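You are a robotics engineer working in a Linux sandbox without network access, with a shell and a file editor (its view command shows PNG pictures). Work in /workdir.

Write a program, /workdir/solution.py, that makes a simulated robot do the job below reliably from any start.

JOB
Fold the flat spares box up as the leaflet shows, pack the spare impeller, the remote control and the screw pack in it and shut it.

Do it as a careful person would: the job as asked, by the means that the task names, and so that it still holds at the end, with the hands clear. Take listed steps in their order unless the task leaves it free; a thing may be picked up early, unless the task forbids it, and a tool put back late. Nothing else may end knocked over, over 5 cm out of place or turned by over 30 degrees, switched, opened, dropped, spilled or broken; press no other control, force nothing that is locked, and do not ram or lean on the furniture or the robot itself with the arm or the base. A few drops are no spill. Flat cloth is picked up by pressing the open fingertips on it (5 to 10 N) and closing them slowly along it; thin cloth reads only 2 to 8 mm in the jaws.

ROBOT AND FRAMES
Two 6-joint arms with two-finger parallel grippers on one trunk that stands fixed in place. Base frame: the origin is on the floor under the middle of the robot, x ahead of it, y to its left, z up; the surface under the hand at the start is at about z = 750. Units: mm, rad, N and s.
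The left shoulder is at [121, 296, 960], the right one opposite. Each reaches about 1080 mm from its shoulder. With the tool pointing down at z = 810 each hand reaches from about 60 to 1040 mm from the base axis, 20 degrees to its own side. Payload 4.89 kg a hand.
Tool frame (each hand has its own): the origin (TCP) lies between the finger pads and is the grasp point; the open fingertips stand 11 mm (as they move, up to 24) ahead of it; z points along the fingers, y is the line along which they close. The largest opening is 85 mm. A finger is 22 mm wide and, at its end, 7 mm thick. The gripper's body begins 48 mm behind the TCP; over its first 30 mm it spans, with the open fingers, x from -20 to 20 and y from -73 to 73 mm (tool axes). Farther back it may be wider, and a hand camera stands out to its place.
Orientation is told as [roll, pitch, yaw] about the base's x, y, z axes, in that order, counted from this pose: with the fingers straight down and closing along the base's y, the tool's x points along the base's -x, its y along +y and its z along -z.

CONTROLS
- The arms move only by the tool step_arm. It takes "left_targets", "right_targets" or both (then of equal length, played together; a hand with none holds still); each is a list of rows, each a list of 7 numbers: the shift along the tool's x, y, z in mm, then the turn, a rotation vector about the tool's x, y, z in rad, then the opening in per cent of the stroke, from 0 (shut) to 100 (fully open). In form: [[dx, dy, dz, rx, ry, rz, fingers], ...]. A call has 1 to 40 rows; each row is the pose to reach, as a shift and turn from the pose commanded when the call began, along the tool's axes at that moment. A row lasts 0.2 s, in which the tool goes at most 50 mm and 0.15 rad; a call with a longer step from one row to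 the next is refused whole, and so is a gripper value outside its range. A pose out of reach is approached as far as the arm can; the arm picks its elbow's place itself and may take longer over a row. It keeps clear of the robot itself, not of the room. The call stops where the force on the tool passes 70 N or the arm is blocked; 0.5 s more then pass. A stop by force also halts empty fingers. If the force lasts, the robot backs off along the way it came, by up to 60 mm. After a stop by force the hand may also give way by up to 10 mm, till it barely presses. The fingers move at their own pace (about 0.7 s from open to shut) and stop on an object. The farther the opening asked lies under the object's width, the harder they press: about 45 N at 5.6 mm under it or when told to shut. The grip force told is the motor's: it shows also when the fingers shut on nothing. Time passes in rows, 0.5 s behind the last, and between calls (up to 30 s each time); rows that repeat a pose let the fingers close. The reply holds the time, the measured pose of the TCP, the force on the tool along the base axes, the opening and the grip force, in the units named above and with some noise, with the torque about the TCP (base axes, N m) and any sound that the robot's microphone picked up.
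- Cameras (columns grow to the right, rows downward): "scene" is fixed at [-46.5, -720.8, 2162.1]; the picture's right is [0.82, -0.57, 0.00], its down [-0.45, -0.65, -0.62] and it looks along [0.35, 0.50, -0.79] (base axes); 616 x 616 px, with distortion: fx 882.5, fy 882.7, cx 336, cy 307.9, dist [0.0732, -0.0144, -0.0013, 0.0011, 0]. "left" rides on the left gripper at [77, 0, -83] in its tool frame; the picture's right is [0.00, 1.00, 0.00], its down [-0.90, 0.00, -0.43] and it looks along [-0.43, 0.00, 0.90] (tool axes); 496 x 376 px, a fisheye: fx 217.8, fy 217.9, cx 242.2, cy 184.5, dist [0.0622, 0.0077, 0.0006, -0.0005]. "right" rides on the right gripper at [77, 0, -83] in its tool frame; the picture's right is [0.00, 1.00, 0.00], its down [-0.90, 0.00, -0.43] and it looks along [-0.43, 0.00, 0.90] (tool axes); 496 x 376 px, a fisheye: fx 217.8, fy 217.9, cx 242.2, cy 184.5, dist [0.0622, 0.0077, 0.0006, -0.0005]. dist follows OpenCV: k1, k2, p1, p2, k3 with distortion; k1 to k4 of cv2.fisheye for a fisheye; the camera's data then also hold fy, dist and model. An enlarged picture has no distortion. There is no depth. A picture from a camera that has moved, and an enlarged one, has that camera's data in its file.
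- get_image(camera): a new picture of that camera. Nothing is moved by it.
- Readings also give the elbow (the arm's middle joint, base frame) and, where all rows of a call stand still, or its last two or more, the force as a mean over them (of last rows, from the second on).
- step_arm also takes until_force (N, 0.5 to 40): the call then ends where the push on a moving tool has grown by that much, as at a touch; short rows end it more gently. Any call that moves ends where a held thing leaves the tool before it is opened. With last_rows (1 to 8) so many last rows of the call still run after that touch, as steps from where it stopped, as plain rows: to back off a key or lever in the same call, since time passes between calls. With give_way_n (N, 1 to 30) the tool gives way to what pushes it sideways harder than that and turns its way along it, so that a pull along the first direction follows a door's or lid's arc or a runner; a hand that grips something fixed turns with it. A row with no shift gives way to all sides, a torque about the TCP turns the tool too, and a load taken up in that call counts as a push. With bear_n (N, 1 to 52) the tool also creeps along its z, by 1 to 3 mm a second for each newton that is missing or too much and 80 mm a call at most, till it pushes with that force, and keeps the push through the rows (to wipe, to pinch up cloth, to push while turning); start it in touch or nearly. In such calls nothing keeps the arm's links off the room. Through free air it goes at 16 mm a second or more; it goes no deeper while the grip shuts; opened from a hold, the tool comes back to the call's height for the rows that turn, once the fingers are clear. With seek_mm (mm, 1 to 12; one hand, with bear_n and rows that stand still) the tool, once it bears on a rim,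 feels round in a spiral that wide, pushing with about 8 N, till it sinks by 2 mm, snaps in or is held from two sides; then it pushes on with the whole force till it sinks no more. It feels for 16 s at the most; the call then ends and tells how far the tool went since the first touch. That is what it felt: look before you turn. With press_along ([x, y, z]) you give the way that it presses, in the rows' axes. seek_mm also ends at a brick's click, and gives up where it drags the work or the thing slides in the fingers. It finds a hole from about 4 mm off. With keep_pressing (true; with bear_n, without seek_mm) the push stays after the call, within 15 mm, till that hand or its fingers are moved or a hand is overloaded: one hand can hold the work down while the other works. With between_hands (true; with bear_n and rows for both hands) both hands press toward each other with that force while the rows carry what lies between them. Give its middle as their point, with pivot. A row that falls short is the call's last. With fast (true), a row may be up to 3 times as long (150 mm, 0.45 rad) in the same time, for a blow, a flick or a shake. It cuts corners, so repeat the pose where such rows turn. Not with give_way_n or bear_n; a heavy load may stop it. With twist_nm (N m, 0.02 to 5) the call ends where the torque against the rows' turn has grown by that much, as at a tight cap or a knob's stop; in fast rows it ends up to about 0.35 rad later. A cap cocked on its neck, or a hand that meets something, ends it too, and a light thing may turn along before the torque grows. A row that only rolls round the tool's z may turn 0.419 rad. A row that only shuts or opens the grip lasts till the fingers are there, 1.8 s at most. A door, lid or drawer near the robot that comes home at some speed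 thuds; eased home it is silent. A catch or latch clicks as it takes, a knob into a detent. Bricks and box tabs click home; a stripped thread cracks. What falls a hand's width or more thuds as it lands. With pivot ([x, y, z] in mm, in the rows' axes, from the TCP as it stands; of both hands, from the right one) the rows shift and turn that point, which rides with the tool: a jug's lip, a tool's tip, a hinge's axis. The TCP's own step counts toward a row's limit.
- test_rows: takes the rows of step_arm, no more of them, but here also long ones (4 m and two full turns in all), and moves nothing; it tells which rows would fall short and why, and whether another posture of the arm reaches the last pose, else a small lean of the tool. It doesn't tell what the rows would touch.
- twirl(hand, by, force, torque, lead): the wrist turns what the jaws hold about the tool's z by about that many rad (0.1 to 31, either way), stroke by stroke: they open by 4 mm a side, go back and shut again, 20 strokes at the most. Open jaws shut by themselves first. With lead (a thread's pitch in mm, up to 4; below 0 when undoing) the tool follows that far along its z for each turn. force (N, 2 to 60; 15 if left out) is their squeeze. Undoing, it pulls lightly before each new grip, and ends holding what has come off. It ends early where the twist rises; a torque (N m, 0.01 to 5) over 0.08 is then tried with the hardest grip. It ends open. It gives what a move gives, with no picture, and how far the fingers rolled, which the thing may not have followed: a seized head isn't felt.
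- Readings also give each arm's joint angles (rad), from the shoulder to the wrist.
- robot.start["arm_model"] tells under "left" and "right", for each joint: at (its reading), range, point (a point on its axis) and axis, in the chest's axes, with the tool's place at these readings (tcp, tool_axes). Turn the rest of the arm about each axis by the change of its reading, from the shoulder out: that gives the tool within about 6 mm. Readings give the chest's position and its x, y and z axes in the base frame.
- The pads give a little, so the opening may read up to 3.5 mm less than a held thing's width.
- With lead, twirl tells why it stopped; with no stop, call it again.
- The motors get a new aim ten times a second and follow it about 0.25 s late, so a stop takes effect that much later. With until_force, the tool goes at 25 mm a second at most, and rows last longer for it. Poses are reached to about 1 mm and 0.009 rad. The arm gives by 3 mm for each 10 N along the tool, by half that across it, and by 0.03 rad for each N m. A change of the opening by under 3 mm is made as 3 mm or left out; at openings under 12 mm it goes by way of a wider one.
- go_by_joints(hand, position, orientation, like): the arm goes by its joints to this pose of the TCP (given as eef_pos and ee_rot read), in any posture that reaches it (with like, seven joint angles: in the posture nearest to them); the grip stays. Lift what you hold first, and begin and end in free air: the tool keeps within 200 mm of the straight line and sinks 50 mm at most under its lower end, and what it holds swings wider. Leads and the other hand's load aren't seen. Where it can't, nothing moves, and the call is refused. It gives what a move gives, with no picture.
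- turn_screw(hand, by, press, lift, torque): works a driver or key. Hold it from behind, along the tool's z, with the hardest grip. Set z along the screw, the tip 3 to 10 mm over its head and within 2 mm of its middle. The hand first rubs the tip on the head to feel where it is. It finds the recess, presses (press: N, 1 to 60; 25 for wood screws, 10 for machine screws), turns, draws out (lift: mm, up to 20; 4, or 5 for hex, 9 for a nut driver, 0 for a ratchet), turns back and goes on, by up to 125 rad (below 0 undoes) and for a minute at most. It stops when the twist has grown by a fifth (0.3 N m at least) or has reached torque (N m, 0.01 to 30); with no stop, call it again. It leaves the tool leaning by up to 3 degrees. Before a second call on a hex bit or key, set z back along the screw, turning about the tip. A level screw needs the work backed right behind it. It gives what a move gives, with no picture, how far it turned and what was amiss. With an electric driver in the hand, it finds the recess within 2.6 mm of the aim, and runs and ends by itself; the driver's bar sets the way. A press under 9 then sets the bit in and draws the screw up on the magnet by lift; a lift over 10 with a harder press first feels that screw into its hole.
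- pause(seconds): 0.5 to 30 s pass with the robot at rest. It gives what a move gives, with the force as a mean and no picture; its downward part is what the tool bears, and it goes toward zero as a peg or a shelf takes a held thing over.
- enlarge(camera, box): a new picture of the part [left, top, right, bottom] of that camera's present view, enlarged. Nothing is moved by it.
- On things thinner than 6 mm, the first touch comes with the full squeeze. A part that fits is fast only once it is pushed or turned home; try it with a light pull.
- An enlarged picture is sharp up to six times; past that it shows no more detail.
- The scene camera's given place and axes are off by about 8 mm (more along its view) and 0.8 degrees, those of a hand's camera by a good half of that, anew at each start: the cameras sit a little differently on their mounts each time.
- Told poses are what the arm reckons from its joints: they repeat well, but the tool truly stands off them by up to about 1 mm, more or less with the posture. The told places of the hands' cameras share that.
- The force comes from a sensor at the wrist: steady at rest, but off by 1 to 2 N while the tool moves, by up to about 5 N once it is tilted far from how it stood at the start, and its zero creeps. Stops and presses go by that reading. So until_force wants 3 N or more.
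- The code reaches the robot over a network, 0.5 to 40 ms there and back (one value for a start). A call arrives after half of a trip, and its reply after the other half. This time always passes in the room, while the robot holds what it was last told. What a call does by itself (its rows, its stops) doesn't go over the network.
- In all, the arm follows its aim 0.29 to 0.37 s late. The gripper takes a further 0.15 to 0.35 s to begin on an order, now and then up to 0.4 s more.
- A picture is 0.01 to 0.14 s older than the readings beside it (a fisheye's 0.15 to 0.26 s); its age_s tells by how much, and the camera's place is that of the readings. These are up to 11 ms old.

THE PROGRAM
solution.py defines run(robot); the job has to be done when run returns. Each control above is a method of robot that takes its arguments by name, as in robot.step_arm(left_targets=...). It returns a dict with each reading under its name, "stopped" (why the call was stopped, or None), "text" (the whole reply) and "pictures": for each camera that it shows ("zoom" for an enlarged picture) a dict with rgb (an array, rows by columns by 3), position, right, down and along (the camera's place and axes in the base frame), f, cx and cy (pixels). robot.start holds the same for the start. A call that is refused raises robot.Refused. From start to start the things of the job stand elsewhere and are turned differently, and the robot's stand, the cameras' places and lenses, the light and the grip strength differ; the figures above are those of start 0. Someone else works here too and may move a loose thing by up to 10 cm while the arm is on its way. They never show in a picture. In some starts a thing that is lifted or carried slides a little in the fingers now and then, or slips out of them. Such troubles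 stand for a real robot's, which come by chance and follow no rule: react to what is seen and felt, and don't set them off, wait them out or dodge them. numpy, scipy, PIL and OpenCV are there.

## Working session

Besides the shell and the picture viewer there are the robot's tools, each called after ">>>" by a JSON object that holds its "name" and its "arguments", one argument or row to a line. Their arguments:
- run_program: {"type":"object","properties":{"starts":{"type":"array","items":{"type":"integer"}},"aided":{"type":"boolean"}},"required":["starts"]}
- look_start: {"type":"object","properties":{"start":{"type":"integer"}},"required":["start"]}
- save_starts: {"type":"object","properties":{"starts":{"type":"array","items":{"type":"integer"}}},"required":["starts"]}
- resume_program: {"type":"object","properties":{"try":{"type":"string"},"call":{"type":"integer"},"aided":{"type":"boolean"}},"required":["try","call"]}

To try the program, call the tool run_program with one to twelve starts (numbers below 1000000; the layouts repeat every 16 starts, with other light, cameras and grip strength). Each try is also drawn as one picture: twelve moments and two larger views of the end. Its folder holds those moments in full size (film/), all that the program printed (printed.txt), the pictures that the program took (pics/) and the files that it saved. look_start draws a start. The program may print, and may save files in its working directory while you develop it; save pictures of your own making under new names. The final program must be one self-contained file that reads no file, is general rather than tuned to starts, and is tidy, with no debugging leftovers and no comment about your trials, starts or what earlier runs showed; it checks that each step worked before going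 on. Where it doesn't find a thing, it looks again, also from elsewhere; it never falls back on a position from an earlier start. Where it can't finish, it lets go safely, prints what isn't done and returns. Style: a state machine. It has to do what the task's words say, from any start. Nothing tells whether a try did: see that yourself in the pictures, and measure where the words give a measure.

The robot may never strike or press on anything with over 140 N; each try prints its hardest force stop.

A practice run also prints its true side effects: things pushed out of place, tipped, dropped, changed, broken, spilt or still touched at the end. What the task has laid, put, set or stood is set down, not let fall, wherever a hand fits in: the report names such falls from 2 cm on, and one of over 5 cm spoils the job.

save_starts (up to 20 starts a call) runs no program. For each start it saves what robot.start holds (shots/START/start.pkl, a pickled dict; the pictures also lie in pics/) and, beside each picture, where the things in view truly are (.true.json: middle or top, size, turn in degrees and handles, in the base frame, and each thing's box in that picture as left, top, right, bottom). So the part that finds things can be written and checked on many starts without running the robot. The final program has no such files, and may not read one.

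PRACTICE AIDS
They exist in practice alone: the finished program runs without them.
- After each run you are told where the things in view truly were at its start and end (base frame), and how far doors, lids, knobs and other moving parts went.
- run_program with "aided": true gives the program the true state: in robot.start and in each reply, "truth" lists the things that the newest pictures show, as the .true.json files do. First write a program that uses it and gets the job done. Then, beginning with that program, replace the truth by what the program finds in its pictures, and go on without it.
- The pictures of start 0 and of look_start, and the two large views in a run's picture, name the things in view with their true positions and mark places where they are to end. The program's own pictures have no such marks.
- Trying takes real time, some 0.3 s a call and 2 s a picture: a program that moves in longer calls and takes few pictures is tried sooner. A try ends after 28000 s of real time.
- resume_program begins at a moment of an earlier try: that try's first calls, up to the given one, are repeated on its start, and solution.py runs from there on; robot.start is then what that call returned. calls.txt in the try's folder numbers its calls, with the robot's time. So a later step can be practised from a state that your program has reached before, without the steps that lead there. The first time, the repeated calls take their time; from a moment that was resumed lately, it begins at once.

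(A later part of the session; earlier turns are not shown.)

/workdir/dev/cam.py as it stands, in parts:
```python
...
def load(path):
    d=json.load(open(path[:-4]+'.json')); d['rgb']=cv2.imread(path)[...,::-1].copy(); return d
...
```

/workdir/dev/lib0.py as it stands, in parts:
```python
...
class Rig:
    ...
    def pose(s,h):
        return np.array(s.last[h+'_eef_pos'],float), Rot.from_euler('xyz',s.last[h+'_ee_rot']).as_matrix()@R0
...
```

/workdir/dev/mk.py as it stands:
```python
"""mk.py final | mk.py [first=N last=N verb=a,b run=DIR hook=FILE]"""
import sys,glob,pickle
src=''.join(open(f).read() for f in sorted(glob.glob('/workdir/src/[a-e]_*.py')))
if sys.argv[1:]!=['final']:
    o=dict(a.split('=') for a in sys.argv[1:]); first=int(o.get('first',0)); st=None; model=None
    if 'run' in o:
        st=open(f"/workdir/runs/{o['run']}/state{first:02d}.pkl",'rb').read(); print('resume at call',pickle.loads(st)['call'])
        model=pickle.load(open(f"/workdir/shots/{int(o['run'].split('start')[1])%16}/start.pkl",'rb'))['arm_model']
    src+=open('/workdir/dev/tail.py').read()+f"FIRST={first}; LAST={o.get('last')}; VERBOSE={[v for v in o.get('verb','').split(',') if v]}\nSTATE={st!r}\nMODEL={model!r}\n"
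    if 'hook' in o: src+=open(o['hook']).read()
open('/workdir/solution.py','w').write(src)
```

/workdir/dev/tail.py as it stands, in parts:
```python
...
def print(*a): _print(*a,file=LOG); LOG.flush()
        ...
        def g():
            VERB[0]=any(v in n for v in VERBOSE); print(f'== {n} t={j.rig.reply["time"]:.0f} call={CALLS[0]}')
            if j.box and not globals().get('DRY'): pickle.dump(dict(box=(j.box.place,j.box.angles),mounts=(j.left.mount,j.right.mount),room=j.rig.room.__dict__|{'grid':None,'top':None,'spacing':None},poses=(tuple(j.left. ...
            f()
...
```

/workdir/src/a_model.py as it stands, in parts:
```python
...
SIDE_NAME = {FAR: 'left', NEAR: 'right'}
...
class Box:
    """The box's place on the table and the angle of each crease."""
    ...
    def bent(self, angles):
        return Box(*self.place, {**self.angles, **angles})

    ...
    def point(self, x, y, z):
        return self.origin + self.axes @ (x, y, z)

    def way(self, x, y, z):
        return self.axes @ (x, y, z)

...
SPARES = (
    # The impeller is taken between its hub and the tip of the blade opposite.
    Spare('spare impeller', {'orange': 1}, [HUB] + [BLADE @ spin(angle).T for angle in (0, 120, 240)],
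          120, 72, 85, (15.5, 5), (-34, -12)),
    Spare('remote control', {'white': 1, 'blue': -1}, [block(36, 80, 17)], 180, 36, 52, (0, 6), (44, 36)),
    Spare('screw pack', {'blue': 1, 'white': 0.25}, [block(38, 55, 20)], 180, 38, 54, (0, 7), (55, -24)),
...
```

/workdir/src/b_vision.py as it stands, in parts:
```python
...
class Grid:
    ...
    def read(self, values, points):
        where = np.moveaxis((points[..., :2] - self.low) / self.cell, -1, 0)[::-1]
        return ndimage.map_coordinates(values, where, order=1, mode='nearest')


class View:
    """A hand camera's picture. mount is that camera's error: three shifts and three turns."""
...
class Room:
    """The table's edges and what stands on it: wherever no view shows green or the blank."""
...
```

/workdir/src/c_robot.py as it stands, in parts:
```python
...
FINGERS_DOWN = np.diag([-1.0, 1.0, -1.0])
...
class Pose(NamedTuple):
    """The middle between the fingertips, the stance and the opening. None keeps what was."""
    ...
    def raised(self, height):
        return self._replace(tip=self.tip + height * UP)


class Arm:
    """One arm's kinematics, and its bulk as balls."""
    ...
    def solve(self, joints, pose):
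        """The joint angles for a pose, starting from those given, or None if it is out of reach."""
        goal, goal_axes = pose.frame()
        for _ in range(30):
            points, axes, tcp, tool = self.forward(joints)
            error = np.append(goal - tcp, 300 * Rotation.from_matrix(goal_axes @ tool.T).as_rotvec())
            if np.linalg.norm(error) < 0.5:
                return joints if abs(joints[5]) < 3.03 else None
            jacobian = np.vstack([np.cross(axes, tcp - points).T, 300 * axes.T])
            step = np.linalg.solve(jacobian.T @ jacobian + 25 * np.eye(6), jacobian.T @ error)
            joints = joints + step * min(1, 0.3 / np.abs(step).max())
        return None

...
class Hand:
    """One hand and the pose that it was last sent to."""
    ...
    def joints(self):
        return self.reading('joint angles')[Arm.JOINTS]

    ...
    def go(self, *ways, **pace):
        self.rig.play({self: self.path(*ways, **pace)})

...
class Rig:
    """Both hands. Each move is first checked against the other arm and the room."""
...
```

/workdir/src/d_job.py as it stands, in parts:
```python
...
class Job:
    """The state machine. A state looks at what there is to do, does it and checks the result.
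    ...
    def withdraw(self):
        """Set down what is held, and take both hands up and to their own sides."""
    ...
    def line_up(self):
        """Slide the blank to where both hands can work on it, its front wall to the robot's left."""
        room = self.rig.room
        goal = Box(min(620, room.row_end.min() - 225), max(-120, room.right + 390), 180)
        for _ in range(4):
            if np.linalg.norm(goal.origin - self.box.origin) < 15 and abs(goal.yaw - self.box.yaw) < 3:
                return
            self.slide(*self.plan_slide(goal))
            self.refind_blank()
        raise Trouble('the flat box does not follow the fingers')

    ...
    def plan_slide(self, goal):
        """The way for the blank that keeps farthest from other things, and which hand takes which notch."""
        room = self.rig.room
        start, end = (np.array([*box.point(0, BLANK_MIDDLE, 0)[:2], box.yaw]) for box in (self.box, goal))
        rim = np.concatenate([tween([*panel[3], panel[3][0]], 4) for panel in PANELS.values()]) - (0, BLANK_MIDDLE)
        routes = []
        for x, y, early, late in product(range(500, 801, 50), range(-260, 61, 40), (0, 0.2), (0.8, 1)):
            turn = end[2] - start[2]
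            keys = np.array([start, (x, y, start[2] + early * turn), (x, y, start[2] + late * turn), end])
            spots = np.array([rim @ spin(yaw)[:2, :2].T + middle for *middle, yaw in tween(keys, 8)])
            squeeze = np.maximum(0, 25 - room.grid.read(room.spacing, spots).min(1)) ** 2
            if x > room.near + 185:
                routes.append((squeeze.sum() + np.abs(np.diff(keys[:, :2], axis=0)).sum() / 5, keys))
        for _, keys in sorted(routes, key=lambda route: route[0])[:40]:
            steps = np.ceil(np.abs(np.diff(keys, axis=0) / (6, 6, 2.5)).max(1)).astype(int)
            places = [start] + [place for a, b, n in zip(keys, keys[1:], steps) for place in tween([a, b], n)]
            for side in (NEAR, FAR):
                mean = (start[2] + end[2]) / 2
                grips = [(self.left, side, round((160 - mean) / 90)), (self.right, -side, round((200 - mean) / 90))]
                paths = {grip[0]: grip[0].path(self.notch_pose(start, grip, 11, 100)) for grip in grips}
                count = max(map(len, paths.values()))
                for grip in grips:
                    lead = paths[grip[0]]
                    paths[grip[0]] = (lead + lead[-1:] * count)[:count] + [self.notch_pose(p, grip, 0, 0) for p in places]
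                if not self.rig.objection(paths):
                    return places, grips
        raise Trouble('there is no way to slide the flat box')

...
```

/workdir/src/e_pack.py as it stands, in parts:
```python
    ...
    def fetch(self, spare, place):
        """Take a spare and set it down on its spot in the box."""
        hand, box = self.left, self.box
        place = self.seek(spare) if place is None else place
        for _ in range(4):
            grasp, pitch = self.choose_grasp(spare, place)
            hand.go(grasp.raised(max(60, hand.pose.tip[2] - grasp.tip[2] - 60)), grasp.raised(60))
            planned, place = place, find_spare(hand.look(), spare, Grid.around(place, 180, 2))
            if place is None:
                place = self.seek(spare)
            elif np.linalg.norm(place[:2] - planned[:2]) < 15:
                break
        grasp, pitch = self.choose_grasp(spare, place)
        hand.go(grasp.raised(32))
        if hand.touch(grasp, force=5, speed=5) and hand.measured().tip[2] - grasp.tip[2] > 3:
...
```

```bash
cd /workdir && cat dev/dry.py; cat dev/t3.py; cat dev/tv.py; cat dev/snaps.py; ls runs | tail -3; ls runs/042_start4 | head -30; head -c 1500 runs/042_start4/calls.txt
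```

```text
"""offline run of solution.py against an ideal kinematic robot (guard checks only)"""
import sys,pickle,numpy as np
from scipy.spatial.transform import Rotation as Rot
start=int(sys.argv[1]); S={}
exec(open('solution.py').read(),S)
d=pickle.load(open(f'shots/{start}/start.pkl','rb'))
class Fake:
    def __init__(s):
        s.start={k:v for k,v in d.items() if k!='pictures'}; s.s=dict(s.start); s.s['stopped']=None; s.s['text']=''; s.s['truth']=[]
        s.arms={n:S['Arm'](d['arm_model'][n],np.array([0,0,960.])) for n in ('left','right')}
    def step_arm(s,until_force=None,**kw):
        s.s=dict(s.s); s.s['stopped']=None; n=0
        for h,a in s.arms.items():
            rows=kw.get(h+'_targets')
            if not rows: continue
            p=np.array(s.s[h+'_eef_pos'],float); R=Rot.from_euler('xyz',s.s[h+'_ee_rot']).as_matrix()@S['R0']
            Q=np.array(s.s[h+'_joint angles'],float); q=Q[a.k]; prev=np.zeros(6); n=len(rows)
            for r in rows:
                assert np.linalg.norm(np.array(r[:3])-prev[:3])<=50.01,'step'
                assert (Rot.from_rotvec(r[3:6])*Rot.from_rotvec(prev[3:]).inv()).magnitude()<=.1501,'turn'
                prev=np.array(r[:6]); P=p+R@r[:3]; RR=R@Rot.from_rotvec(r[3:6]).as_matrix(); q,e=a.ik(q,P,RR); gap=r[6]*.85
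                low=(P+RR[:,2]*S['reach'](gap))[2]-abs(RR[2,1])*gap/2
                if until_force and low<750.5: P[2]+=750.5-low; s.s['stopped']='as was asked'; break
            Q[a.k]=q; s.s.update({h+'_eef_pos':P,h+'_ee_rot':Rot.from_matrix(RR@S['R0'].T).as_euler('xyz'),h+'_joint angles':Q,h+'_opening':gap})
        s.s['time']+=.2*n+.5
        return s.s
    def pause(s,seconds): s.s['time']+=seconds; return s.s
    def get_image(s,**k): return s.s
    enlarge=get_image
S['true_box']=lambda r:S['Box']([620,-120],180)
S['DRY']=True
S['st']=lambda g,tag,h=None:None
S['print']=print
f=Fake()
if len(sys.argv)>2:
    def m0(g,L,R):
        B=g.B=S['Box']([620,-120],180); g.play({L:L.path((B.p(0,-150,130),(180,0,0),0)),R:R.path((B.p(0,45,3),B.o(180,0,35),0))})
        m1(g,L,R)
    m1=S['main']; S['main']=m0
S['run'](f); print('time',f.s['time'])
exec(open('/workdir/dev/tv.py').read())
import json
_bm=best_match; SC=[]
def best_match(*a):
    r=_bm(*a); SC.append(r[1]); return r
for s in range(16):
    d=pickle.load(open(f'shots/{s}/start.pkl','rb')); T={}
    for c in ('scene','left','right'):
        for t in json.load(open(f'shots/{s}/pics/000_{c}.true.json'))['things']: T[t['name']]=t
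    M={'left':np.zeros(6),'right':np.zeros(6)}
    V=[View(d['pictures'][c],M[c]) for c in M]
    b=search_box(V,Box(650,50,0),range(0,360,4),300); b,ag=fit_box(V,b,list(M.values()),(12,8,4,2,2))
    r=Room(V,b); out=[]; t0=time.time()
    for sp,off in zip(SPARES,(12,0,90)):
        for v in V:
            p=find_spare(v,sp,r.top); t=T[sp.name]
            out.append(f'{SC[-1]:.2f}'+('' if p is None else '(%d,%d,%d)'%(*(p[:2]-t['centre'][:2]),(p[2]-t['yaw']-off+sp.symmetry/2)%sp.symmetry-sp.symmetry/2)))
        out.append('|')
    print(s,r.near,r.wall,r.right,r.far,r.row_end.min(),*out,f'{time.time()-t0:.1f}s')
import sys,time; sys.path.insert(0,'/workdir/dev')
from snaps import *
np.set_printoptions(precision=2,suppress=True,linewidth=170)
import glob
exec(''.join(open(f).read() for f in sorted(glob.glob('/workdir/src/[ab]_*.py'))))
def tbox(T):
    b=T['flat spares box']; return Box(*b['centre'][:2],b['yaw']%360,{n:(t['now'] if abs(t['now'])>.7 else 0) for n,t in T.items() if 'now' in t})
def draw(v,box,tag=''):
    o=Outline(v,box,2); im=cv2.resize(v.data['rgb'],None,fx=2,fy=2,interpolation=cv2.INTER_CUBIC)
    c=np.concatenate(box.pieces())
    for p,f,cl in zip(o.expected(c),o.found,o.clear): cv2.circle(im,tuple(np.int32(np.round(p*2+.5))),1,(255,255,0) if f else (255,0,0) if cl else (0,0,255),-1)
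    return label(im,tag)
import pickle,glob,sys,cv2,numpy as np
def snaps(d): return [dict(pickle.load(open(f,'rb')),n=int(f[-7:-4])) for f in sorted(glob.glob(d+'/snap*.pkl'))]
def sheet(ims,cols=4,out='/workdir/v.png'):
    ims=list(ims); 
    while len(ims)%cols: ims.append(np.zeros_like(ims[0]))
    cv2.imwrite(out,np.vstack([np.hstack(ims[i:i+cols]) for i in range(0,len(ims),cols)])[...,::-1])
def label(im,t):
    im=np.ascontiguousarray(im); cv2.putText(im,t,(5,18),0,.55,(255,255,0),2); return im
if __name__=='__main__':
    S=[s for s in snaps(sys.argv[1]) if s['cam']!='scene' and s['tag']]; a,b=map(int,sys.argv[2:4])
    print(len(S)); sheet([label(s['pic']['rgb'].copy(),f"{s['n']} {s['cam']} {s['tag']}") for s in S[a:b]])
041_start2
042_start13
042_start4
calls.txt
film
film.png
log.txt
pics
printed.txt
snap001.pkl
snap002.pkl
snap003.pkl
snap004.pkl
snap005.pkl
snap006.pkl
snap007.pkl
snap008.pkl
snap009.pkl
snap010.pkl
snap011.pkl
snap012.pkl
snap013.pkl
snap014.pkl
snap015.pkl
snap016.pkl
snap017.pkl
snap018.pkl
snap019.pkl
snap020.pkl
snap021.pkl
snap022.pkl
snap023.pkl
snap024.pkl
1 1.0 s pause
2 1.1 s get_image
3 1.1 s get_image
4 2.9 s step_arm
5 3.9 s pause
6 3.9 s get_image
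7 3.9 s get_image
8 7.2 s step_arm
9 8.2 s pause
10 8.2 s get_image
11 11.6 s step_arm
12 12.6 s pause
13 12.6 s get_image
14 16.1 s step_arm
15 17.1 s pause
16 17.1 s get_image
17 17.1 s get_image
18 21.2 s step_arm
19 22.2 s pause
20 22.2 s get_image
21 25.4 s step_arm
22 26.5 s pause
23 26.5 s get_image
24 28.1 s step_arm
25 29.1 s pause
26 29.1 s get_image
27 29.1 s get_image
28 29.1 s get_image
29 33.0 s step_arm
30 34.9 s step_arm
31 36.7 s step_arm
32 38.1 s step_arm
33 40.8 s step_arm
34 43.4 s step_arm
35 46.0 s step_arm
36 48.6 s step_arm
37 50.2 s step_arm
38 51.2 s pause
39 51.2 s get_image
40 51.3 s get_image
41 51.3 s get_image
42 54.5 s step_arm
43 57.4 s step_arm
44 59.1 s step_arm
45 60.1 s step_arm
46 62.2 s step_arm
47 63.2 s pause
48 63.2 s get_image
49 63.2 s get_image
50 66.1 s step_arm
51 67.7 s step_arm
52 69.8 s step_arm
53 71.5 s step_arm
54 75.1 s step_arm
55 76.9 s step_arm
56 78.3 s step_arm
57 81.2 s step_arm
58 85.8 s step_arm
59 93.3 s pause
60 95.5 s step_arm
61 96.7 s step_arm
62 97.7 s pause
63 97.7 s get_image
64 97.8 s get_image
65 99.3 s step_arm
66 100.5 s step_arm
67 102.5 s step_arm
68 104.4 s step_arm
69 105.4 s step_arm
70 107.0 s step_arm
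71 108.0 s pause
72 108.1 s get_image
73 108.1 s get_image
74 110.1 s step_arm
75 111.8 s step_arm
76 113.9 s step_arm
77 115.5 s step_arm
78 119.1 s step_arm
79 120.9 s step_arm
80 122.3 s step_arm
8
```

```bash
cd /workdir && cat > dev/dry.py <<'EOF'
"""offline run of src/ against an ideal kinematic robot (guard checks only): dry.py STARTS [LAST]"""
import sys,pickle,glob,json,time,traceback
exec(''.join(open(f).read() for f in sorted(glob.glob('/workdir/src/[a-e]_*.py'))))
np.set_printoptions(precision=0,suppress=True,linewidth=170)
class Fake:
    class Refused(Exception): pass
    def __init__(s,d):
        s.start=d; s.s={k:v for k,v in d.items() if k!='pictures'}; s.s['stopped']=None; s.s['text']=''
        s.arms={n:Arm(d['arm_model'][n],np.array(d['chest position'],float)) for n in ('left','right')}
    def step_arm(s,**kw):
        s.s=dict(s.s); n=0
        for h,a in s.arms.items():
            rows=kw.get(h+'_targets')
            if not rows: continue
            p=np.array(s.s[h+'_eef_pos'],float); R=Rotation.from_euler('xyz',s.s[h+'_ee_rot']).as_matrix()@FINGERS_DOWN
            Q=np.array(s.s[h+'_joint angles'],float); q=Q[a.JOINTS]; prev=np.zeros(6); n=len(rows); assert n<=40
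            for r in rows:
                assert np.linalg.norm(np.array(r[:3])-prev[:3])<=50.01,'step'
                assert (Rotation.from_rotvec(r[3:6])*Rotation.from_rotvec(prev[3:]).inv()).magnitude()<=.1501,'turn'
                assert 0<=r[6]<=100
                prev=np.array(r[:6]); P=p+R@r[:3]; RR=R@Rotation.from_rotvec(r[3:6]).as_matrix()
                class X: frame=staticmethod(lambda:(P,RR))
                q=a.solve(q,X); assert q is not None,'ik'
            Q[a.JOINTS]=q; s.s.update({h+'_eef_pos':P,h+'_ee_rot':Rotation.from_matrix(RR@FINGERS_DOWN.T).as_euler('xyz'),h+'_joint angles':Q,h+'_opening':r[6]*.85,h+'_finger_force':20})
        s.s['time']+=.2*n+.5
        return s.s
    def pause(s,seconds): s.s=dict(s.s); s.s['time']+=seconds; return s.s
def touch(h,way,force=3,speed=2):
    who=traceback.extract_stack(limit=2)[0].name; way=way if isinstance(way,Pose) else Pose(way)
    h.go(way.raised(dict(crack=6,hold=8,slide=5).get(who,0)),speed=speed); return who!='fetch'
Hand.touch=touch
class FV:
    def __init__(s,h): s.h=h
Hand.look=lambda h:(h.rig.pause(.5),FV(h))[1]
_sb,_fb,_Room=search_box,fit_box,Room
MIN=[None]; _cl=Rig.clearances
def one(n,last):
    global search_box,fit_box,Room,likeliest,find_spare
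    d=pickle.load(open(f'/workdir/shots/{n}/start.pkl','rb')); T={}
    for c in ('scene','left','right'):
        for t in json.load(open(f'/workdir/shots/{n}/pics/000_{c}.true.json'))['things']: T[t['name']]=t
    t=T['flat spares box']; V=[View(d['pictures'][c],np.zeros(6)) for c in ('left','right')]
    true=Box(*t['centre'][:2],t['yaw']%360); room=_Room(V,true); j=Job(Fake(d)); A={}
    search_box=lambda v,b,*a:j.box or true; fit_box=lambda v,b,*a:(b.bent(A),1); Room=lambda *a:room; likeliest=lambda *a:{}
    P={sp.name:np.array([*T[sp.name]['centre'][:2],(T[sp.name]['yaw']+o)%sp.symmetry]) for sp,o in zip(SPARES,(12,0,90))}
    find_spare=lambda v,sp,g:P[sp.name] if g is room.top or np.linalg.norm(g.points.mean((0,1))-P[sp.name][:2])<150 else None
    def after(name,f):
        old=getattr(j,name); setattr(j,name,lambda *a:(f(*a),old(*a))[1])
    cur=[None]; after('fold_panel',lambda name,*a:cur.__setitem__(0,{name:93 if 'wing' in name else 62 if 'flap' in name else 86}))
    after('fold_ear',lambda h,sx,sy,o:cur.__setitem__(0,{f"{SIDE_NAME[sx]} {'front' if sy<0 else 'back'} ear":84}))
    after('square_side',lambda sx:A.update({'front wall':89}))
    op=j.rig.pause
    def pause(s):
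        if s>=2: A.update(cur[0] or {})
        op(s)
    j.rig.pause=pause
    of=j.fetch
    def fetch(sp,p): of(sp,p); P[sp.name]=np.array([*j.box.point(*sp.spot,0)[:2],j.box.yaw+90])
    j.fetch=fetch
    op2=j.plan_slide
    def ps(g):
        t0=time.time(); pl,gr=op2(g); print('  slide',len(pl),pl[0],pl[len(pl)//2],pl[-1],[(g[1],g[2]) for g in gr],f'{time.time()-t0:.0f}s'); return pl,gr
    j.plan_slide=ps
    pl=j.rig.play
    def play(paths,**k):
        try: return pl(paths,**k)
        except Trouble as e:
            print('   play:',str(e)[:30],[(h.name,h.pose.tip,p[-1].tip,p[-1].stance) for h,p in paths.items()],[f'{f.name}:{f.lineno}' for f in traceback.extract_stack(limit=4)[:2]]); raise
    j.rig.play=play
    print('start',n,room.near,room.wall,room.right,room.row_end.min())
    for k,(name,f) in enumerate(j.states[:last]):
        cur[0]={4:{'front wall':47},9:{'back wall':34},11:{'back wall':89,'lid':91}}.get(k)
        try: f()
        except Trouble as e: print('  FAIL',name,e); break
    else: j.withdraw(); print('  ok',j.rig.reply['time']//1)
for n in eval(sys.argv[1]): one(n,int(sys.argv[2]) if len(sys.argv)>2 else None)
EOF
time python3 dev/dry.py "[3,4]" 2>&1 | tail -30
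```

```text
   play: a place is out of the left han [('left', array([760., 290., 960.]), array([965., 265., 815.]), array([106.,   0.,   0.]))] ['fetch:58', 'fetch:1193']
spare impeller: a place is out of the left hand's reach
   play: a place is out of the left han [('left', array([760., 290., 960.]), array([965., 265., 815.]), array([106.,   0.,   0.]))] ['fetch:58', 'fetch:1193']
spare impeller: a place is out of the left hand's reach
   play: a place is out of the left han [('left', array([760., 290., 960.]), array([965., 265., 815.]), array([106.,   0.,   0.]))] ['fetch:58', 'fetch:1193']
spare impeller: a place is out of the left hand's reach
  FAIL packing the spare impeller is not in the box
start 4 338.0 572.0 -628.0 822
  slide 34 [565.  -3. 178.] [ 585. -103.  178.] [ 597. -188.  180.] [(1, 0), (-1, 0)] 0s
Traceback (most recent call last):
  File "/workdir/dev/dry.py", line 76, in <module>
    for n in eval(sys.argv[1]): one(n,int(sys.argv[2]) if len(sys.argv)>2 else None)
                                ~~~^^^^^^^^^^^^^^^^^^^^^^^^^^^^^^^^^^^^^^^^^^^^^^^^^
  File "/workdir/dev/dry.py", line 73, in one
    try: f()
         ~^^
  File "<string>", line 1144, in pack
  File "/workdir/dev/dry.py", line 58, in fetch
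    def fetch(sp,p): of(sp,p); P[sp.name]=np.array([*j.box.point(*sp.spot,0)[:2],j.box.yaw+90])
                     ~~^^^^^^
  File "<string>", line 1193, in fetch
  File "<string>", line 543, in go
  File "/workdir/dev/dry.py", line 66, in play
    try: return pl(paths,**k)
                ~~^^^^^^^^^^^
  File "<string>", line 606, in play
  File "/workdir/dev/dry.py", line 23, in step_arm
    q=a.solve(q,X); assert q is not None,'ik'
                           ^^^^^^^^^^^^^
AssertionError: ik
real	0m6.997s
user	0m6.835s
sys	0m0.131s
```

```bash
cd /workdir && cat > dev/t4.py <<'EOF'
exec(open('/workdir/dev/tv.py').read())
import json
for s in range(16):
    d=pickle.load(open(f'shots/{s}/start.pkl','rb')); T={}
    for c in ('scene','left','right'):
        for t in json.load(open(f'shots/{s}/pics/000_{c}.true.json'))['things']: T[t['name']]=t
    t=T['flat spares box']; V=[View(d['pictures'][c],np.zeros(6)) for c in ('left','right')]
    r=Room(V,Box(*t['centre'][:2],t['yaw']))
    lf=[T[k] for k in T if 'leaflet' in k]
    print(s,int(r.near),int(r.wall),int(r.row_end.min()),'box',np.int32(t['centre'][:2]),int(t['yaw']%360),*[(*map(int,T[sp.name]['centre'][:2]),int(T[sp.name]['yaw']%sp.symmetry)) for sp in SPARES],[(*map(int,l['centre'][:2]),int(l['yaw'])) for l in lf][:1])
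print(T.keys()); print(T['spare impeller'],T['remote control'],T['screw pack'])
EOF
python3 dev/t4.py
```

```text
0 298 672 838 box [593  72] 125 (717, 354, 52) (781, 533, 59) (572, 396, 41) []
1 262 580 842 box [530 -34] 23 (832, 288, 40) (722, 115, 86) (656, 328, 76) []
2 334 584 958 box [711 -19] 196 (626, 356, 23) (637, 214, 163) (753, 363, 90) []
3 338 624 906 box [619 110] 156 (980, 269, 64) (641, 405, 63) (742, 425, 108) []
4 338 572 822 box [567  65] 178 (956, 331, 29) (562, 385, 142) (745, 326, 103) []
5 286 664 878 box [560  70] 186 (858, 407, 71) (712, 534, 81) (677, 426, 160) []
6 346 568 910 box [671 -51] 56 (856, 301, 15) (728, 378, 56) (578, 325, 14) []
7 306 572 866 box [590 -28] 167 (733, 246, 10) (613, 237, 2) (630, 454, 164) []
8 334 620 934 box [627  75] 96 (747, 454, 109) (887, 292, 176) (772, 323, 51) []
9 434 576 1046 box [767 -32] 15 (963, 375, 0) (704, 430, 40) (992, 215, 162) []
10 386 584 1010 box [795 -15] 190 (949, 273, 108) (833, 383, 155) (711, 285, 88) []
11 438 628 978 box [781   3] 11 (993, 388, 30) (828, 405, 119) (748, 423, 88) []
12 378 640 1018 box [703 118] 163 (870, 381, 106) (653, 388, 175) (747, 459, 172) []
13 438 640 990 box [784 -36] 180 (833, 272, 64) (679, 456, 173) (710, 286, 72) []
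14 374 564 866 box [647 -46] 49 (872, 394, 74) (647, 287, 7) (784, 235, 174) []
15 338 576 966 box [672  69] 209 (935, 407, 98) (647, 400, 5) (741, 401, 92) []
dict_keys(['flat spares box', 'spare impeller', 'flat spares box inside', 'remote control', 'screw pack', 'flat spares box right side', 'flat spares box right back ear', 'flat spares box right front ear', 'flat spares box inner wall', 'flat spares box back wall', 'flat spares box wall top', 'flat spares box right lid wing', 'flat spares box front wall', 'flat spares box left front ear', 'flat spares box lid', 'flat spares box left side'])
{'name': 'spare impeller', 'centre': [935.0, 407.0, 760.0], 'size': [102.0, 103.0, 20.0], 'yaw': 98.0, 'tilt': 0, 'foot_top_z': [750.0, 770.0], 'box': [374, 254, 406, 282]} {'name': 'remote control', 'centre': [647.0, 400.0, 758.0], 'size': [36.0, 80.0, 17.0], 'yaw': -175.0, 'tilt': 0, 'foot_top_z': [750.0, 767.0], 'box': [410, 168, 439, 188]} {'name': 'screw pack', 'centre': [741.0, 401.0, 760.0], 'size': [55.0, 38.0, 20.0], 'yaw': -88.0, 'tilt': 0, 'foot_top_z': [750.0, 770.0], 'box': [400, 204, 425, 223]}
```

View /workdir/start0/pics/000_scene.png

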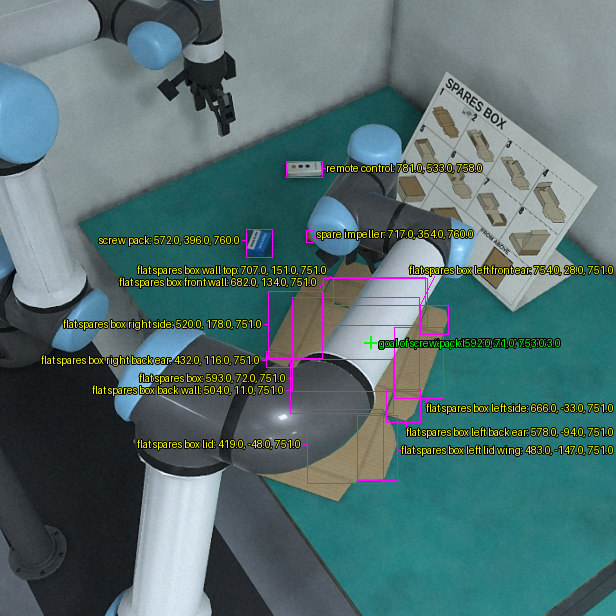

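```bash
cd /workdir && python3 - <<'EOF'
import re
p='src/c_robot.py'; s=open(p).read()
s=s.replace("return joints if abs(joints[5]) < 3.03 else None","return joints if joints[2] > 0.3 and abs(joints[5]) < 3.03 else None")
open(p,'w').write(s)
p='src/e_pack.py'; s=open(p).read()
s=s.replace("hand.go(grasp.raised(max(60, hand.pose.tip[2] - grasp.tip[2] - 60)), grasp.raised(60))","hand.go(grasp.raised(60))")
open(p,'w').write(s)
p='dev/dry.py'; s=open(p).read()
s=s.replace("    op2=j.plan_slide","""    oc=j.choose_grasp; G={}
    def cg(sp,p): r=oc(sp,p); G[sp.name[:6]]=r[0].stance; return r
    j.choose_grasp=cg
    op2=j.plan_slide""").replace("print('  ok',j.rig.reply['time']//1)","print('  ok',j.rig.reply['time']//1,*G.values())")
s=s.replace("q=a.solve(q,X); assert q is not None,'ik'","q2=a.solve(q,X); q=q if q2 is None else q2")
open(p,'w').write(s)
EOF
time python3 dev/dry.py "range(16)" 2>&1 | cut -c1-220 | uniq | tail -70
```

```text
start 0 298.0 672.0 -540.0 838
  slide 58 [537.  33. 125.] [600. -20. 169.] [ 613. -188.  180.] [(1, 0), (-1, 1)] 0s
  ok 576.0 [214.  -0.   0.] [149.   5.  -3.] [221.  -0.   0.]
start 1 262.0 580.0 -616.0 842
  slide 111 [503.  29.  23.] [ 550. -180.   73.] [ 617. -188.  180.] [(1, 1), (-1, 1)] 0s
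  ok 590.0 [202.  -0.   0.] [176.   0.   0.] [256.  -0.   0.]
start 2 334.0 584.0 -640.0 958
  slide 37 [730. -84. 196.] [ 624. -130.  196.] [ 620. -188.  180.] [(-1, 0), (1, 0)] 0s
  ok 573.0 [185.  -0.   0.] [253.  -0.   0.] [90.  0.  0.]
start 3 338.0 624.0 -580.0 906
  slide 56 [591.  48. 156.] [575. -29. 177.] [ 620. -188.  180.] [(1, 0), (-1, 0)] 0s
  ok 578.0 [106.  -2.   6.] [153.   0.   0.] [108.   0.   0.]
start 4 338.0 572.0 -628.0 822
  slide 34 [565.  -3. 178.] [ 585. -103.  178.] [ 597. -188.  180.] [(1, 0), (-1, 0)] 0s
  ok 572.0 [191.  -0.   0.] [232.  -0.   0.] [103.   0.   0.]
start 5 286.0 664.0 -532.0 878
  slide 38 [567.   2. 186.] [ 587. -109.  186.] [ 620. -188.  180.] [(1, 0), (-1, 0)] 0s
  ok 574.0 [233.  -0.   0.] [171.  -1.  -6.] [160.   0.   0.]
start 6 346.0 568.0 -636.0 910
  slide 81 [615. -13.  56.] [650. -60. 135.] [ 620. -188.  180.] [(1, 0), (-1, 1)] 0s
  ok 581.0 [177.   0.   0.] [146.   0.   0.] [194.  -0.   0.]
start 7 306.0 572.0 -644.0 866
  slide 34 [575. -94. 167.] [569. -95. 180.] [ 620. -188.  180.] [(1, 0), (-1, 0)] 0s
  ok 571.0 [172.   0.   0.] [92.  0.  0.] [164.  10.  -9.]
start 8 334.0 620.0 -588.0 934
  slide 71 [559.  68.  96.] [ 593. -139.  110.] [ 620. -188.  180.] [(1, 0), (-1, 1)] 0s
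  ok 582.0 [151.   0.   0.] [266.  -0.   0.] [231.  -0.   0.]
start 9 434.0 576.0 -620.0 1046
  slide 113 [749.  34.  15.] [650.  60. 112.] [ 620. -188.  180.] [(1, 1), (-1, 1)] 0s
  ok 594.0 [162.   0.   0.] [130.   4.  -5.] [162. -11.   4.]
start 10 386.0 584.0 -624.0 1010
  slide 47 [807. -82. 190.] [673. -97. 190.] [ 620. -188.  180.] [(1, 0), (-1, 0)] 2s
  ok 576.0 [150.   0.   0.] [245.  -0.   0.] [268.  -0.   0.]
start 11 438.0 628.0 -576.0 978
  slide 118 [768.  70.  11.] [650.  60. 107.] [ 620. -188.  180.] [(1, 1), (-1, 1)] 0s
   play: a place is out of the left han [('left', array([760., 290., 960.]), array([996., 373., 815.]), array([192.,  -6.,  -1.]))] ['fetch:58', 'fetch:1193']
spare impeller: a place is out of the left hand's reach
   play: a place is out of the left han [('left', array([760., 290., 960.]), array([996., 373., 815.]), array([192.,  -6.,  -1.]))] ['fetch:58', 'fetch:1193']
spare impeller: a place is out of the left hand's reach
   play: a place is out of the left han [('left', array([760., 290., 960.]), array([996., 373., 815.]), array([192.,  -6.,  -1.]))] ['fetch:58', 'fetch:1193']
spare impeller: a place is out of the left hand's reach
   play: a place is out of the left han [('left', array([760., 290., 960.]), array([996., 373., 815.]), array([192.,  -6.,  -1.]))] ['fetch:58', 'fetch:1193']
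spare impeller: a place is out of the left hand's reach
   play: a place is out of the left han [('left', array([760., 290., 960.]), array([996., 373., 815.]), array([192.,  -6.,  -1.]))] ['fetch:58', 'fetch:1193']
spare impeller: a place is out of the left hand's reach
   play: a place is out of the left han [('left', array([760., 290., 960.]), array([996., 373., 815.]), array([192.,  -6.,  -1.]))] ['fetch:58', 'fetch:1193']
spare impeller: a place is out of the left hand's reach
   play: a place is out of the left han [('left', array([760., 290., 960.]), array([996., 373., 815.]), array([192.,  -6.,  -1.]))] ['fetch:58', 'fetch:1193']
spare impeller: a place is out of the left hand's reach
   play: a place is out of the left han [('left', array([760., 290., 960.]), array([996., 373., 815.]), array([192.,  -6.,  -1.]))] ['fetch:58', 'fetch:1193']
spare impeller: a place is out of the left hand's reach
   play: a place is out of the left han [('left', array([760., 290., 960.]), array([996., 373., 815.]), array([192.,  -6.,  -1.]))] ['fetch:58', 'fetch:1193']
spare impeller: a place is out of the left hand's reach
   play: a place is out of the left han [('left', array([760., 290., 960.]), array([996., 373., 815.]), array([192.,  -6.,  -1.]))] ['fetch:58', 'fetch:1193']
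spare impeller: a place is out of the left hand's reach
   play: a place is out of the left han [('left', array([760., 290., 960.]), array([996., 373., 815.]), array([192.,  -6.,  -1.]))] ['fetch:58', 'fetch:1193']
spare impeller: a place is out of the left hand's reach
  FAIL packing the spare impeller is not in the box
start 12 378.0 640.0 -592.0 1018
  slide 47 [683.  53. 163.] [600. -60. 175.] [ 620. -188.  180.] [(1, 0), (-1, 0)] 0s
  ok 575.0 [148.   0.   0.] [265.  -0.   0.] [172.   0.   0.]
start 13 438.0 640.0 -584.0 990
  slide 32 [ 784. -104.  180.] [ 691. -129.  180.] [ 620. -188.  180.] [(1, 0), (-1, 0)] 0s
  ok 572.0 [226.  -0.   0.] [263.  -0.   0.] [252.  -0.   0.]
start 14 374.0 564.0 -640.0 866
  slide 99 [596.  -1.  49.] [ 650. -260.   88.] [ 620. -188.  180.] [(1, 1), (-1, 1)] 0s
  ok 588.0 [236.  -0.   0.] [97.  0.  0.] [174.   0.   0.]
start 15 338.0 576.0 -636.0 966
  slide 64 [705.  10. 209.] [602.  -4. 185.] [ 620. -188.  180.] [(-1, 0), (1, 0)] 0s
  ok 581.0 [140.   0.   0.] [95.  0.  0.] [92.  0.  0.]
real	0m58.419s
user	0m57.274s
sys	0m0.308s
```

```bash
cd /workdir && python3 - <<'EOF'
p='src/c_robot.py'; s=open(p).read()
s=s.replace("""        count = max(map(len, paths.values()))
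        for i in sorted({*range(0, count, 3), count - 1}):
""","""        for i in range(max(map(len, paths.values()))):
""")
open(p,'w').write(s)
p='src/d_job.py'; s=open(p).read()
s=s.replace("goal = Box(min(620, room.row_end.min() - 225), max(-120, room.right + 390), 180)","goal = Box(max(room.near + 190, min(620, room.row_end.min() - 225)), max(-120, room.right + 390), 180)")
open(p,'w').write(s)
EOF
python3 dev/dry.py "[11]" 2>&1 | cut -c1-220 | uniq | tail; python3 dev/mk.py last=2 verb=lining
```

```text
start 11 438.0 628.0 -576.0 978
  slide 118 [768.  70.  11.] [650.  60. 107.] [ 628. -188.  180.] [(1, 1), (-1, 1)] 0s
  ok 595.0 [192. -12.  -2.] [209.  -0.   0.] [268.  -0.   0.]
```

>>> {"name": "run_program", "arguments": {
  "starts": [1,11],
  "aided": true
}}

```text
start 1: the program ran to its end; ended at 161 s after 109 calls; force stops 4, the hardest at 115 N; side effects: none; picture: runs/043_start1/film.png
truly, at the start (base frame, mm): flat spares box middle [530.0, -34.0, 751.0], turned 23.0 degrees; spare impeller middle [832.0, 288.0, 760.0], turned 40.0 degrees; flat spares box inside top [529.0, -33.0, 753.0], turned 23.0 degrees; remote control middle [722.0, 115.0, 758.0], turned -94.0 degrees; screw pack middle [656.0, 328.0, 760.0], turned 76.0 degrees; flat spares box lid flap middle [408.0, 251.0, 751.0], turned to 0.0 degrees (shut 90.0, open 0.0); flat spares box front wall middle [572.0, -134.0, 751.0], turned to -0.0 degrees (shut 90.0, open 0.0); flat spares box right lid wing middle [553.0, 209.0, 751.0], turned to 0.0 degrees (shut 90.0, open 0.0); flat spares box wall top middle [584.0, -161.0, 751.0], turned to -0.0 degrees (shut 90.0, open 0.0); flat spares box inner wall middle [596.0, -188.0, 751.0], turned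 to -0.0 degrees (shut 90.0, open 0.0); flat spares box right side middle [647.0, 16.0, 751.0], turned to 0.0 degrees (shut 90.0, open 0.0); flat spares box right front ear middle [690.0, -83.0, 751.0], turned to -0.0 degrees (shut 90.0, open 0.0); flat spares box left side middle [412.0, -85.0, 751.0], turned to 0.0 degrees (shut 90.0, open 0.0); flat spares box left front ear middle [454.0, -183.0, 751.0], turned to -0.0 degrees (shut 90.0, open 0.0); flat spares box lid middle [447.0, 160.0, 751.0], turned to 0.0 degrees (shut 90.0, open 0.0); flat spares box back wall middle [487.0, 65.0, 751.0], turned to -0.0 degrees (shut 90.0, open 0.0)
truly, at the end (base frame, mm): flat spares box middle [557.0, -178.0, 752.0], turned 60.0 degrees; spare impeller middle [832.0, 288.0, 760.0], turned 40.0 degrees; flat spares box inside top [556.0, -177.0, 753.0], turned 60.0 degrees; remote control middle [722.0, 115.0, 758.0], turned -94.0 degrees; screw pack middle [656.0, 328.0, 760.0], turned 76.0 degrees; flat spares box left front ear middle [586.0, -342.0, 752.0], turned to 0.0 degrees (shut 90.0, open 0.0); flat spares box wall top middle [677.0, -247.0, 751.0], turned to 0.0 degrees (shut 90.0, open 0.0); flat spares box front wall middle [651.0, -232.0, 752.0], turned to -0.0 degrees (shut 90.0, open 0.0); flat spares box inner wall middle [702.0, -262.0, 752.0], turned to 0.0 degrees (shut 90.0, open 0.0); flat spares box left side middle [493.0, -289.0, 752.0], turned to 0.0 degrees (shut 90.0, open 0.0); flat spares box right front ear middle [715.0, -121.0, 752.0], turned to 0.0 degrees (shut 90.0, open 0.0); flat spares box left back ear middle [400.0, -235.0, 752.0], turned to 0.0 degrees (shut 90.0, open 0.0); flat spares box back wall middle [464.0, -123.0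, 752.0], turned to -0.0 degrees (shut 90.0, open 0.0); flat spares box right back ear middle [528.0, -13.0, 752.0], turned to 0.0 degrees (shut 90.0, open 0.0); flat spares box right side middle [622.0, -67.0, 752.0], turned to 0.0 degrees (shut 90.0, open 0.0); flat spares box right lid wing middle [430.0, 32.0, 752.0], turned to -0.0 degrees (shut 90.0, open 0.0)
truly, parts that move: flat spares box lid flap turns from 90 (shut) to 0 (open) degrees: 0 at the start, 0 to 0 on the way, 0 at the end; flat spares box front wall turns from 90 (shut) to 0 (open) degrees: -0 at the start, -0 to -0 on the way, -0 at the end; flat spares box right lid wing turns from 90 (shut) to 0 (open) degrees: 0 at the start, 0 to 0 on the way, -0 at the end; flat spares box wall top turns from 90 (shut) to 0 (open) degrees: -0 at the start, -0 to -0 on the way, 0 at the end; flat spares box inner wall turns from 90 (shut) to 0 (open) degrees: -0 at the start, -0 to -0 on the way, 0 at the end; flat spares box right side turns from 90 (shut) to 0 (open) degrees: 0 at the start, 0 to 0 on the way, 0 at the end; flat spares box right front ear turns from 90 (shut) to 0 (open) degrees: -0 at the start, -0 to -0 on the way, 0 at the end; flat spares box left side turns from 90 (shut) to 0 (open) degrees: 0 at the start, 0 to 0 on the way, 0 at the end

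start 11: the program ran to its end; ended at 95 s after 67 calls; force stops 0; side effects: none; picture: runs/043_start11/film.png
truly, at the start (base frame, mm): flat spares box middle [781.0, 3.0, 751.0], turned 11.0 degrees; spare impeller middle [993.0, 388.0, 760.0], turned -90.0 degrees; flat spares box inside top [781.0, 4.0, 753.0], turned 11.0 degrees; remote control middle [828.0, 405.0, 758.0], turned -61.0 degrees; screw pack middle [748.0, 423.0, 760.0], turned 88.0 degrees; flat spares box lid flap middle [722.0, 307.0, 751.0], turned to 0.0 degrees (shut 90.0, open 0.0); flat spares box left side middle [655.0, -22.0, 751.0], turned to 0.0 degrees (shut 90.0, open 0.0); flat spares box left front ear middle [676.0, -128.0, 751.0], turned to -0.0 degrees (shut 90.0, open 0.0); flat spares box left back ear middle [635.0, 84.0, 751.0], turned to 0.0 degrees (shut 90.0, open 0.0); flat spares box left lid wing middle [625.0, 191.0, 751.0], turned to 0.0 degrees (shut 90.0, open 0.0); flat spares box lid middle [741.0, 210.0, 751.0], turned to 0.0 degrees (shut 90.0, open 0.0); flat spares box front wall middle [802.0, -104.0, 751.0], turned to -0.0 degrees (shut 90.0, open 0.0); flat spares box back wall middle [760.0, 109.0, 751.0], turned to -0.0 degrees (shut 90.0, open 0.0); flat spares box right lid wing middle [855.0, 236.0, 751.0], turned to 0.0 degrees (shut 90.0, open 0.0); flat spares box wall top middle [808.0, -133.0, 751.0], turned to -0.0 degrees (shut 90.0, open 0.0); flat spares box inner wall middle [813.0, -162.0, 751.0], turned to -0.0 degrees (shut 90.0, open 0.0)
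truly, at the end (base frame, mm): flat spares box middle [741.0, -69.0, 752.0], turned 59.0 degrees; spare impeller middle [993.0, 388.0, 760.0], turned -90.0 degrees; flat spares box inside top [739.0, -68.0, 753.0], turned 59.0 degrees; remote control middle [828.0, 405.0, 758.0], turned -61.0 degrees; screw pack middle [748.0, 423.0, 760.0], turned 88.0 degrees; flat spares box right lid wing middle [617.0, 143.0, 752.0], turned to 0.1 degrees (shut 90.0, open 0.0); flat spares box left side middle [675.0, -178.0, 752.0], turned to -0.0 degrees (shut 90.0, open 0.0); flat spares box right back ear middle [715.0, 97.0, 752.0], turned to 0.0 degrees (shut 90.0, open 0.0); flat spares box left front ear middle [767.0, -234.0, 752.0], turned to -0.0 degrees (shut 90.0, open 0.0); flat spares box lid middle [560.0, 40.0, 752.0], turned to 0.0 degrees (shut 90.0, open 0.0); flat spares box lid flap middle [475.0, 91.0, 752.0], turned to 0.1 degrees (shut 90.0, open 0.0); flat spares box left back ear middle [583.0, -123.0, 752.0], turned to 0.1 degrees (shut 90.0, open 0.0); flat spares box back wall middle [648.0, -13.0, 752.0], turned to -0.0 degrees (shut 90.0, open 0.0); flat spares box right side middle [807.0, 41.0, 752.0], turned to 0.0 degrees (shut 90.0, open 0.0); flat spares box front wall middle [834.0, -124.0, 752.0], turned to -0.0 degrees (shut 90.0, open 0.0); flat spares box left lid wing middle [496.0, -59.0, 752.0], turned to 0.0 degrees (shut 90.0, open 0.0)
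truly, parts that move: flat spares box lid flap turns from 90 (shut) to 0 (open) degrees: 0 at the start, 0 to 0.1 on the way, 0.1 at the end; flat spares box left side turns from 90 (shut) to 0 (open) degrees: 0 at the start, 0 to 0 on the way, -0 at the end; flat spares box left front ear turns from 90 (shut) to 0 (open) degrees: -0 at the start, -0 to -0 on the way, -0 at the end; flat spares box left back ear turns from 90 (shut) to 0 (open) degrees: 0 at the start, 0 to 0.1 on the way, 0.1 at the end; flat spares box left lid wing turns from 90 (shut) to 0 (open) degrees: 0 at the start, -0.2 to 0.1 on the way, 0 at the end; flat spares box lid turns from 90 (shut) to 0 (open) degrees: 0 at the start, 0 to 0.1 on the way, 0 at the end; flat spares box front wall turns from 90 (shut) to 0 (open) degrees: -0 at the start, -0 to -0 on the way, -0 at the end; flat spares box back wall turns from 90 (shut) to 0 (open) degrees: -0 at the start, -0 to -0 on the way, -0 at the end
```

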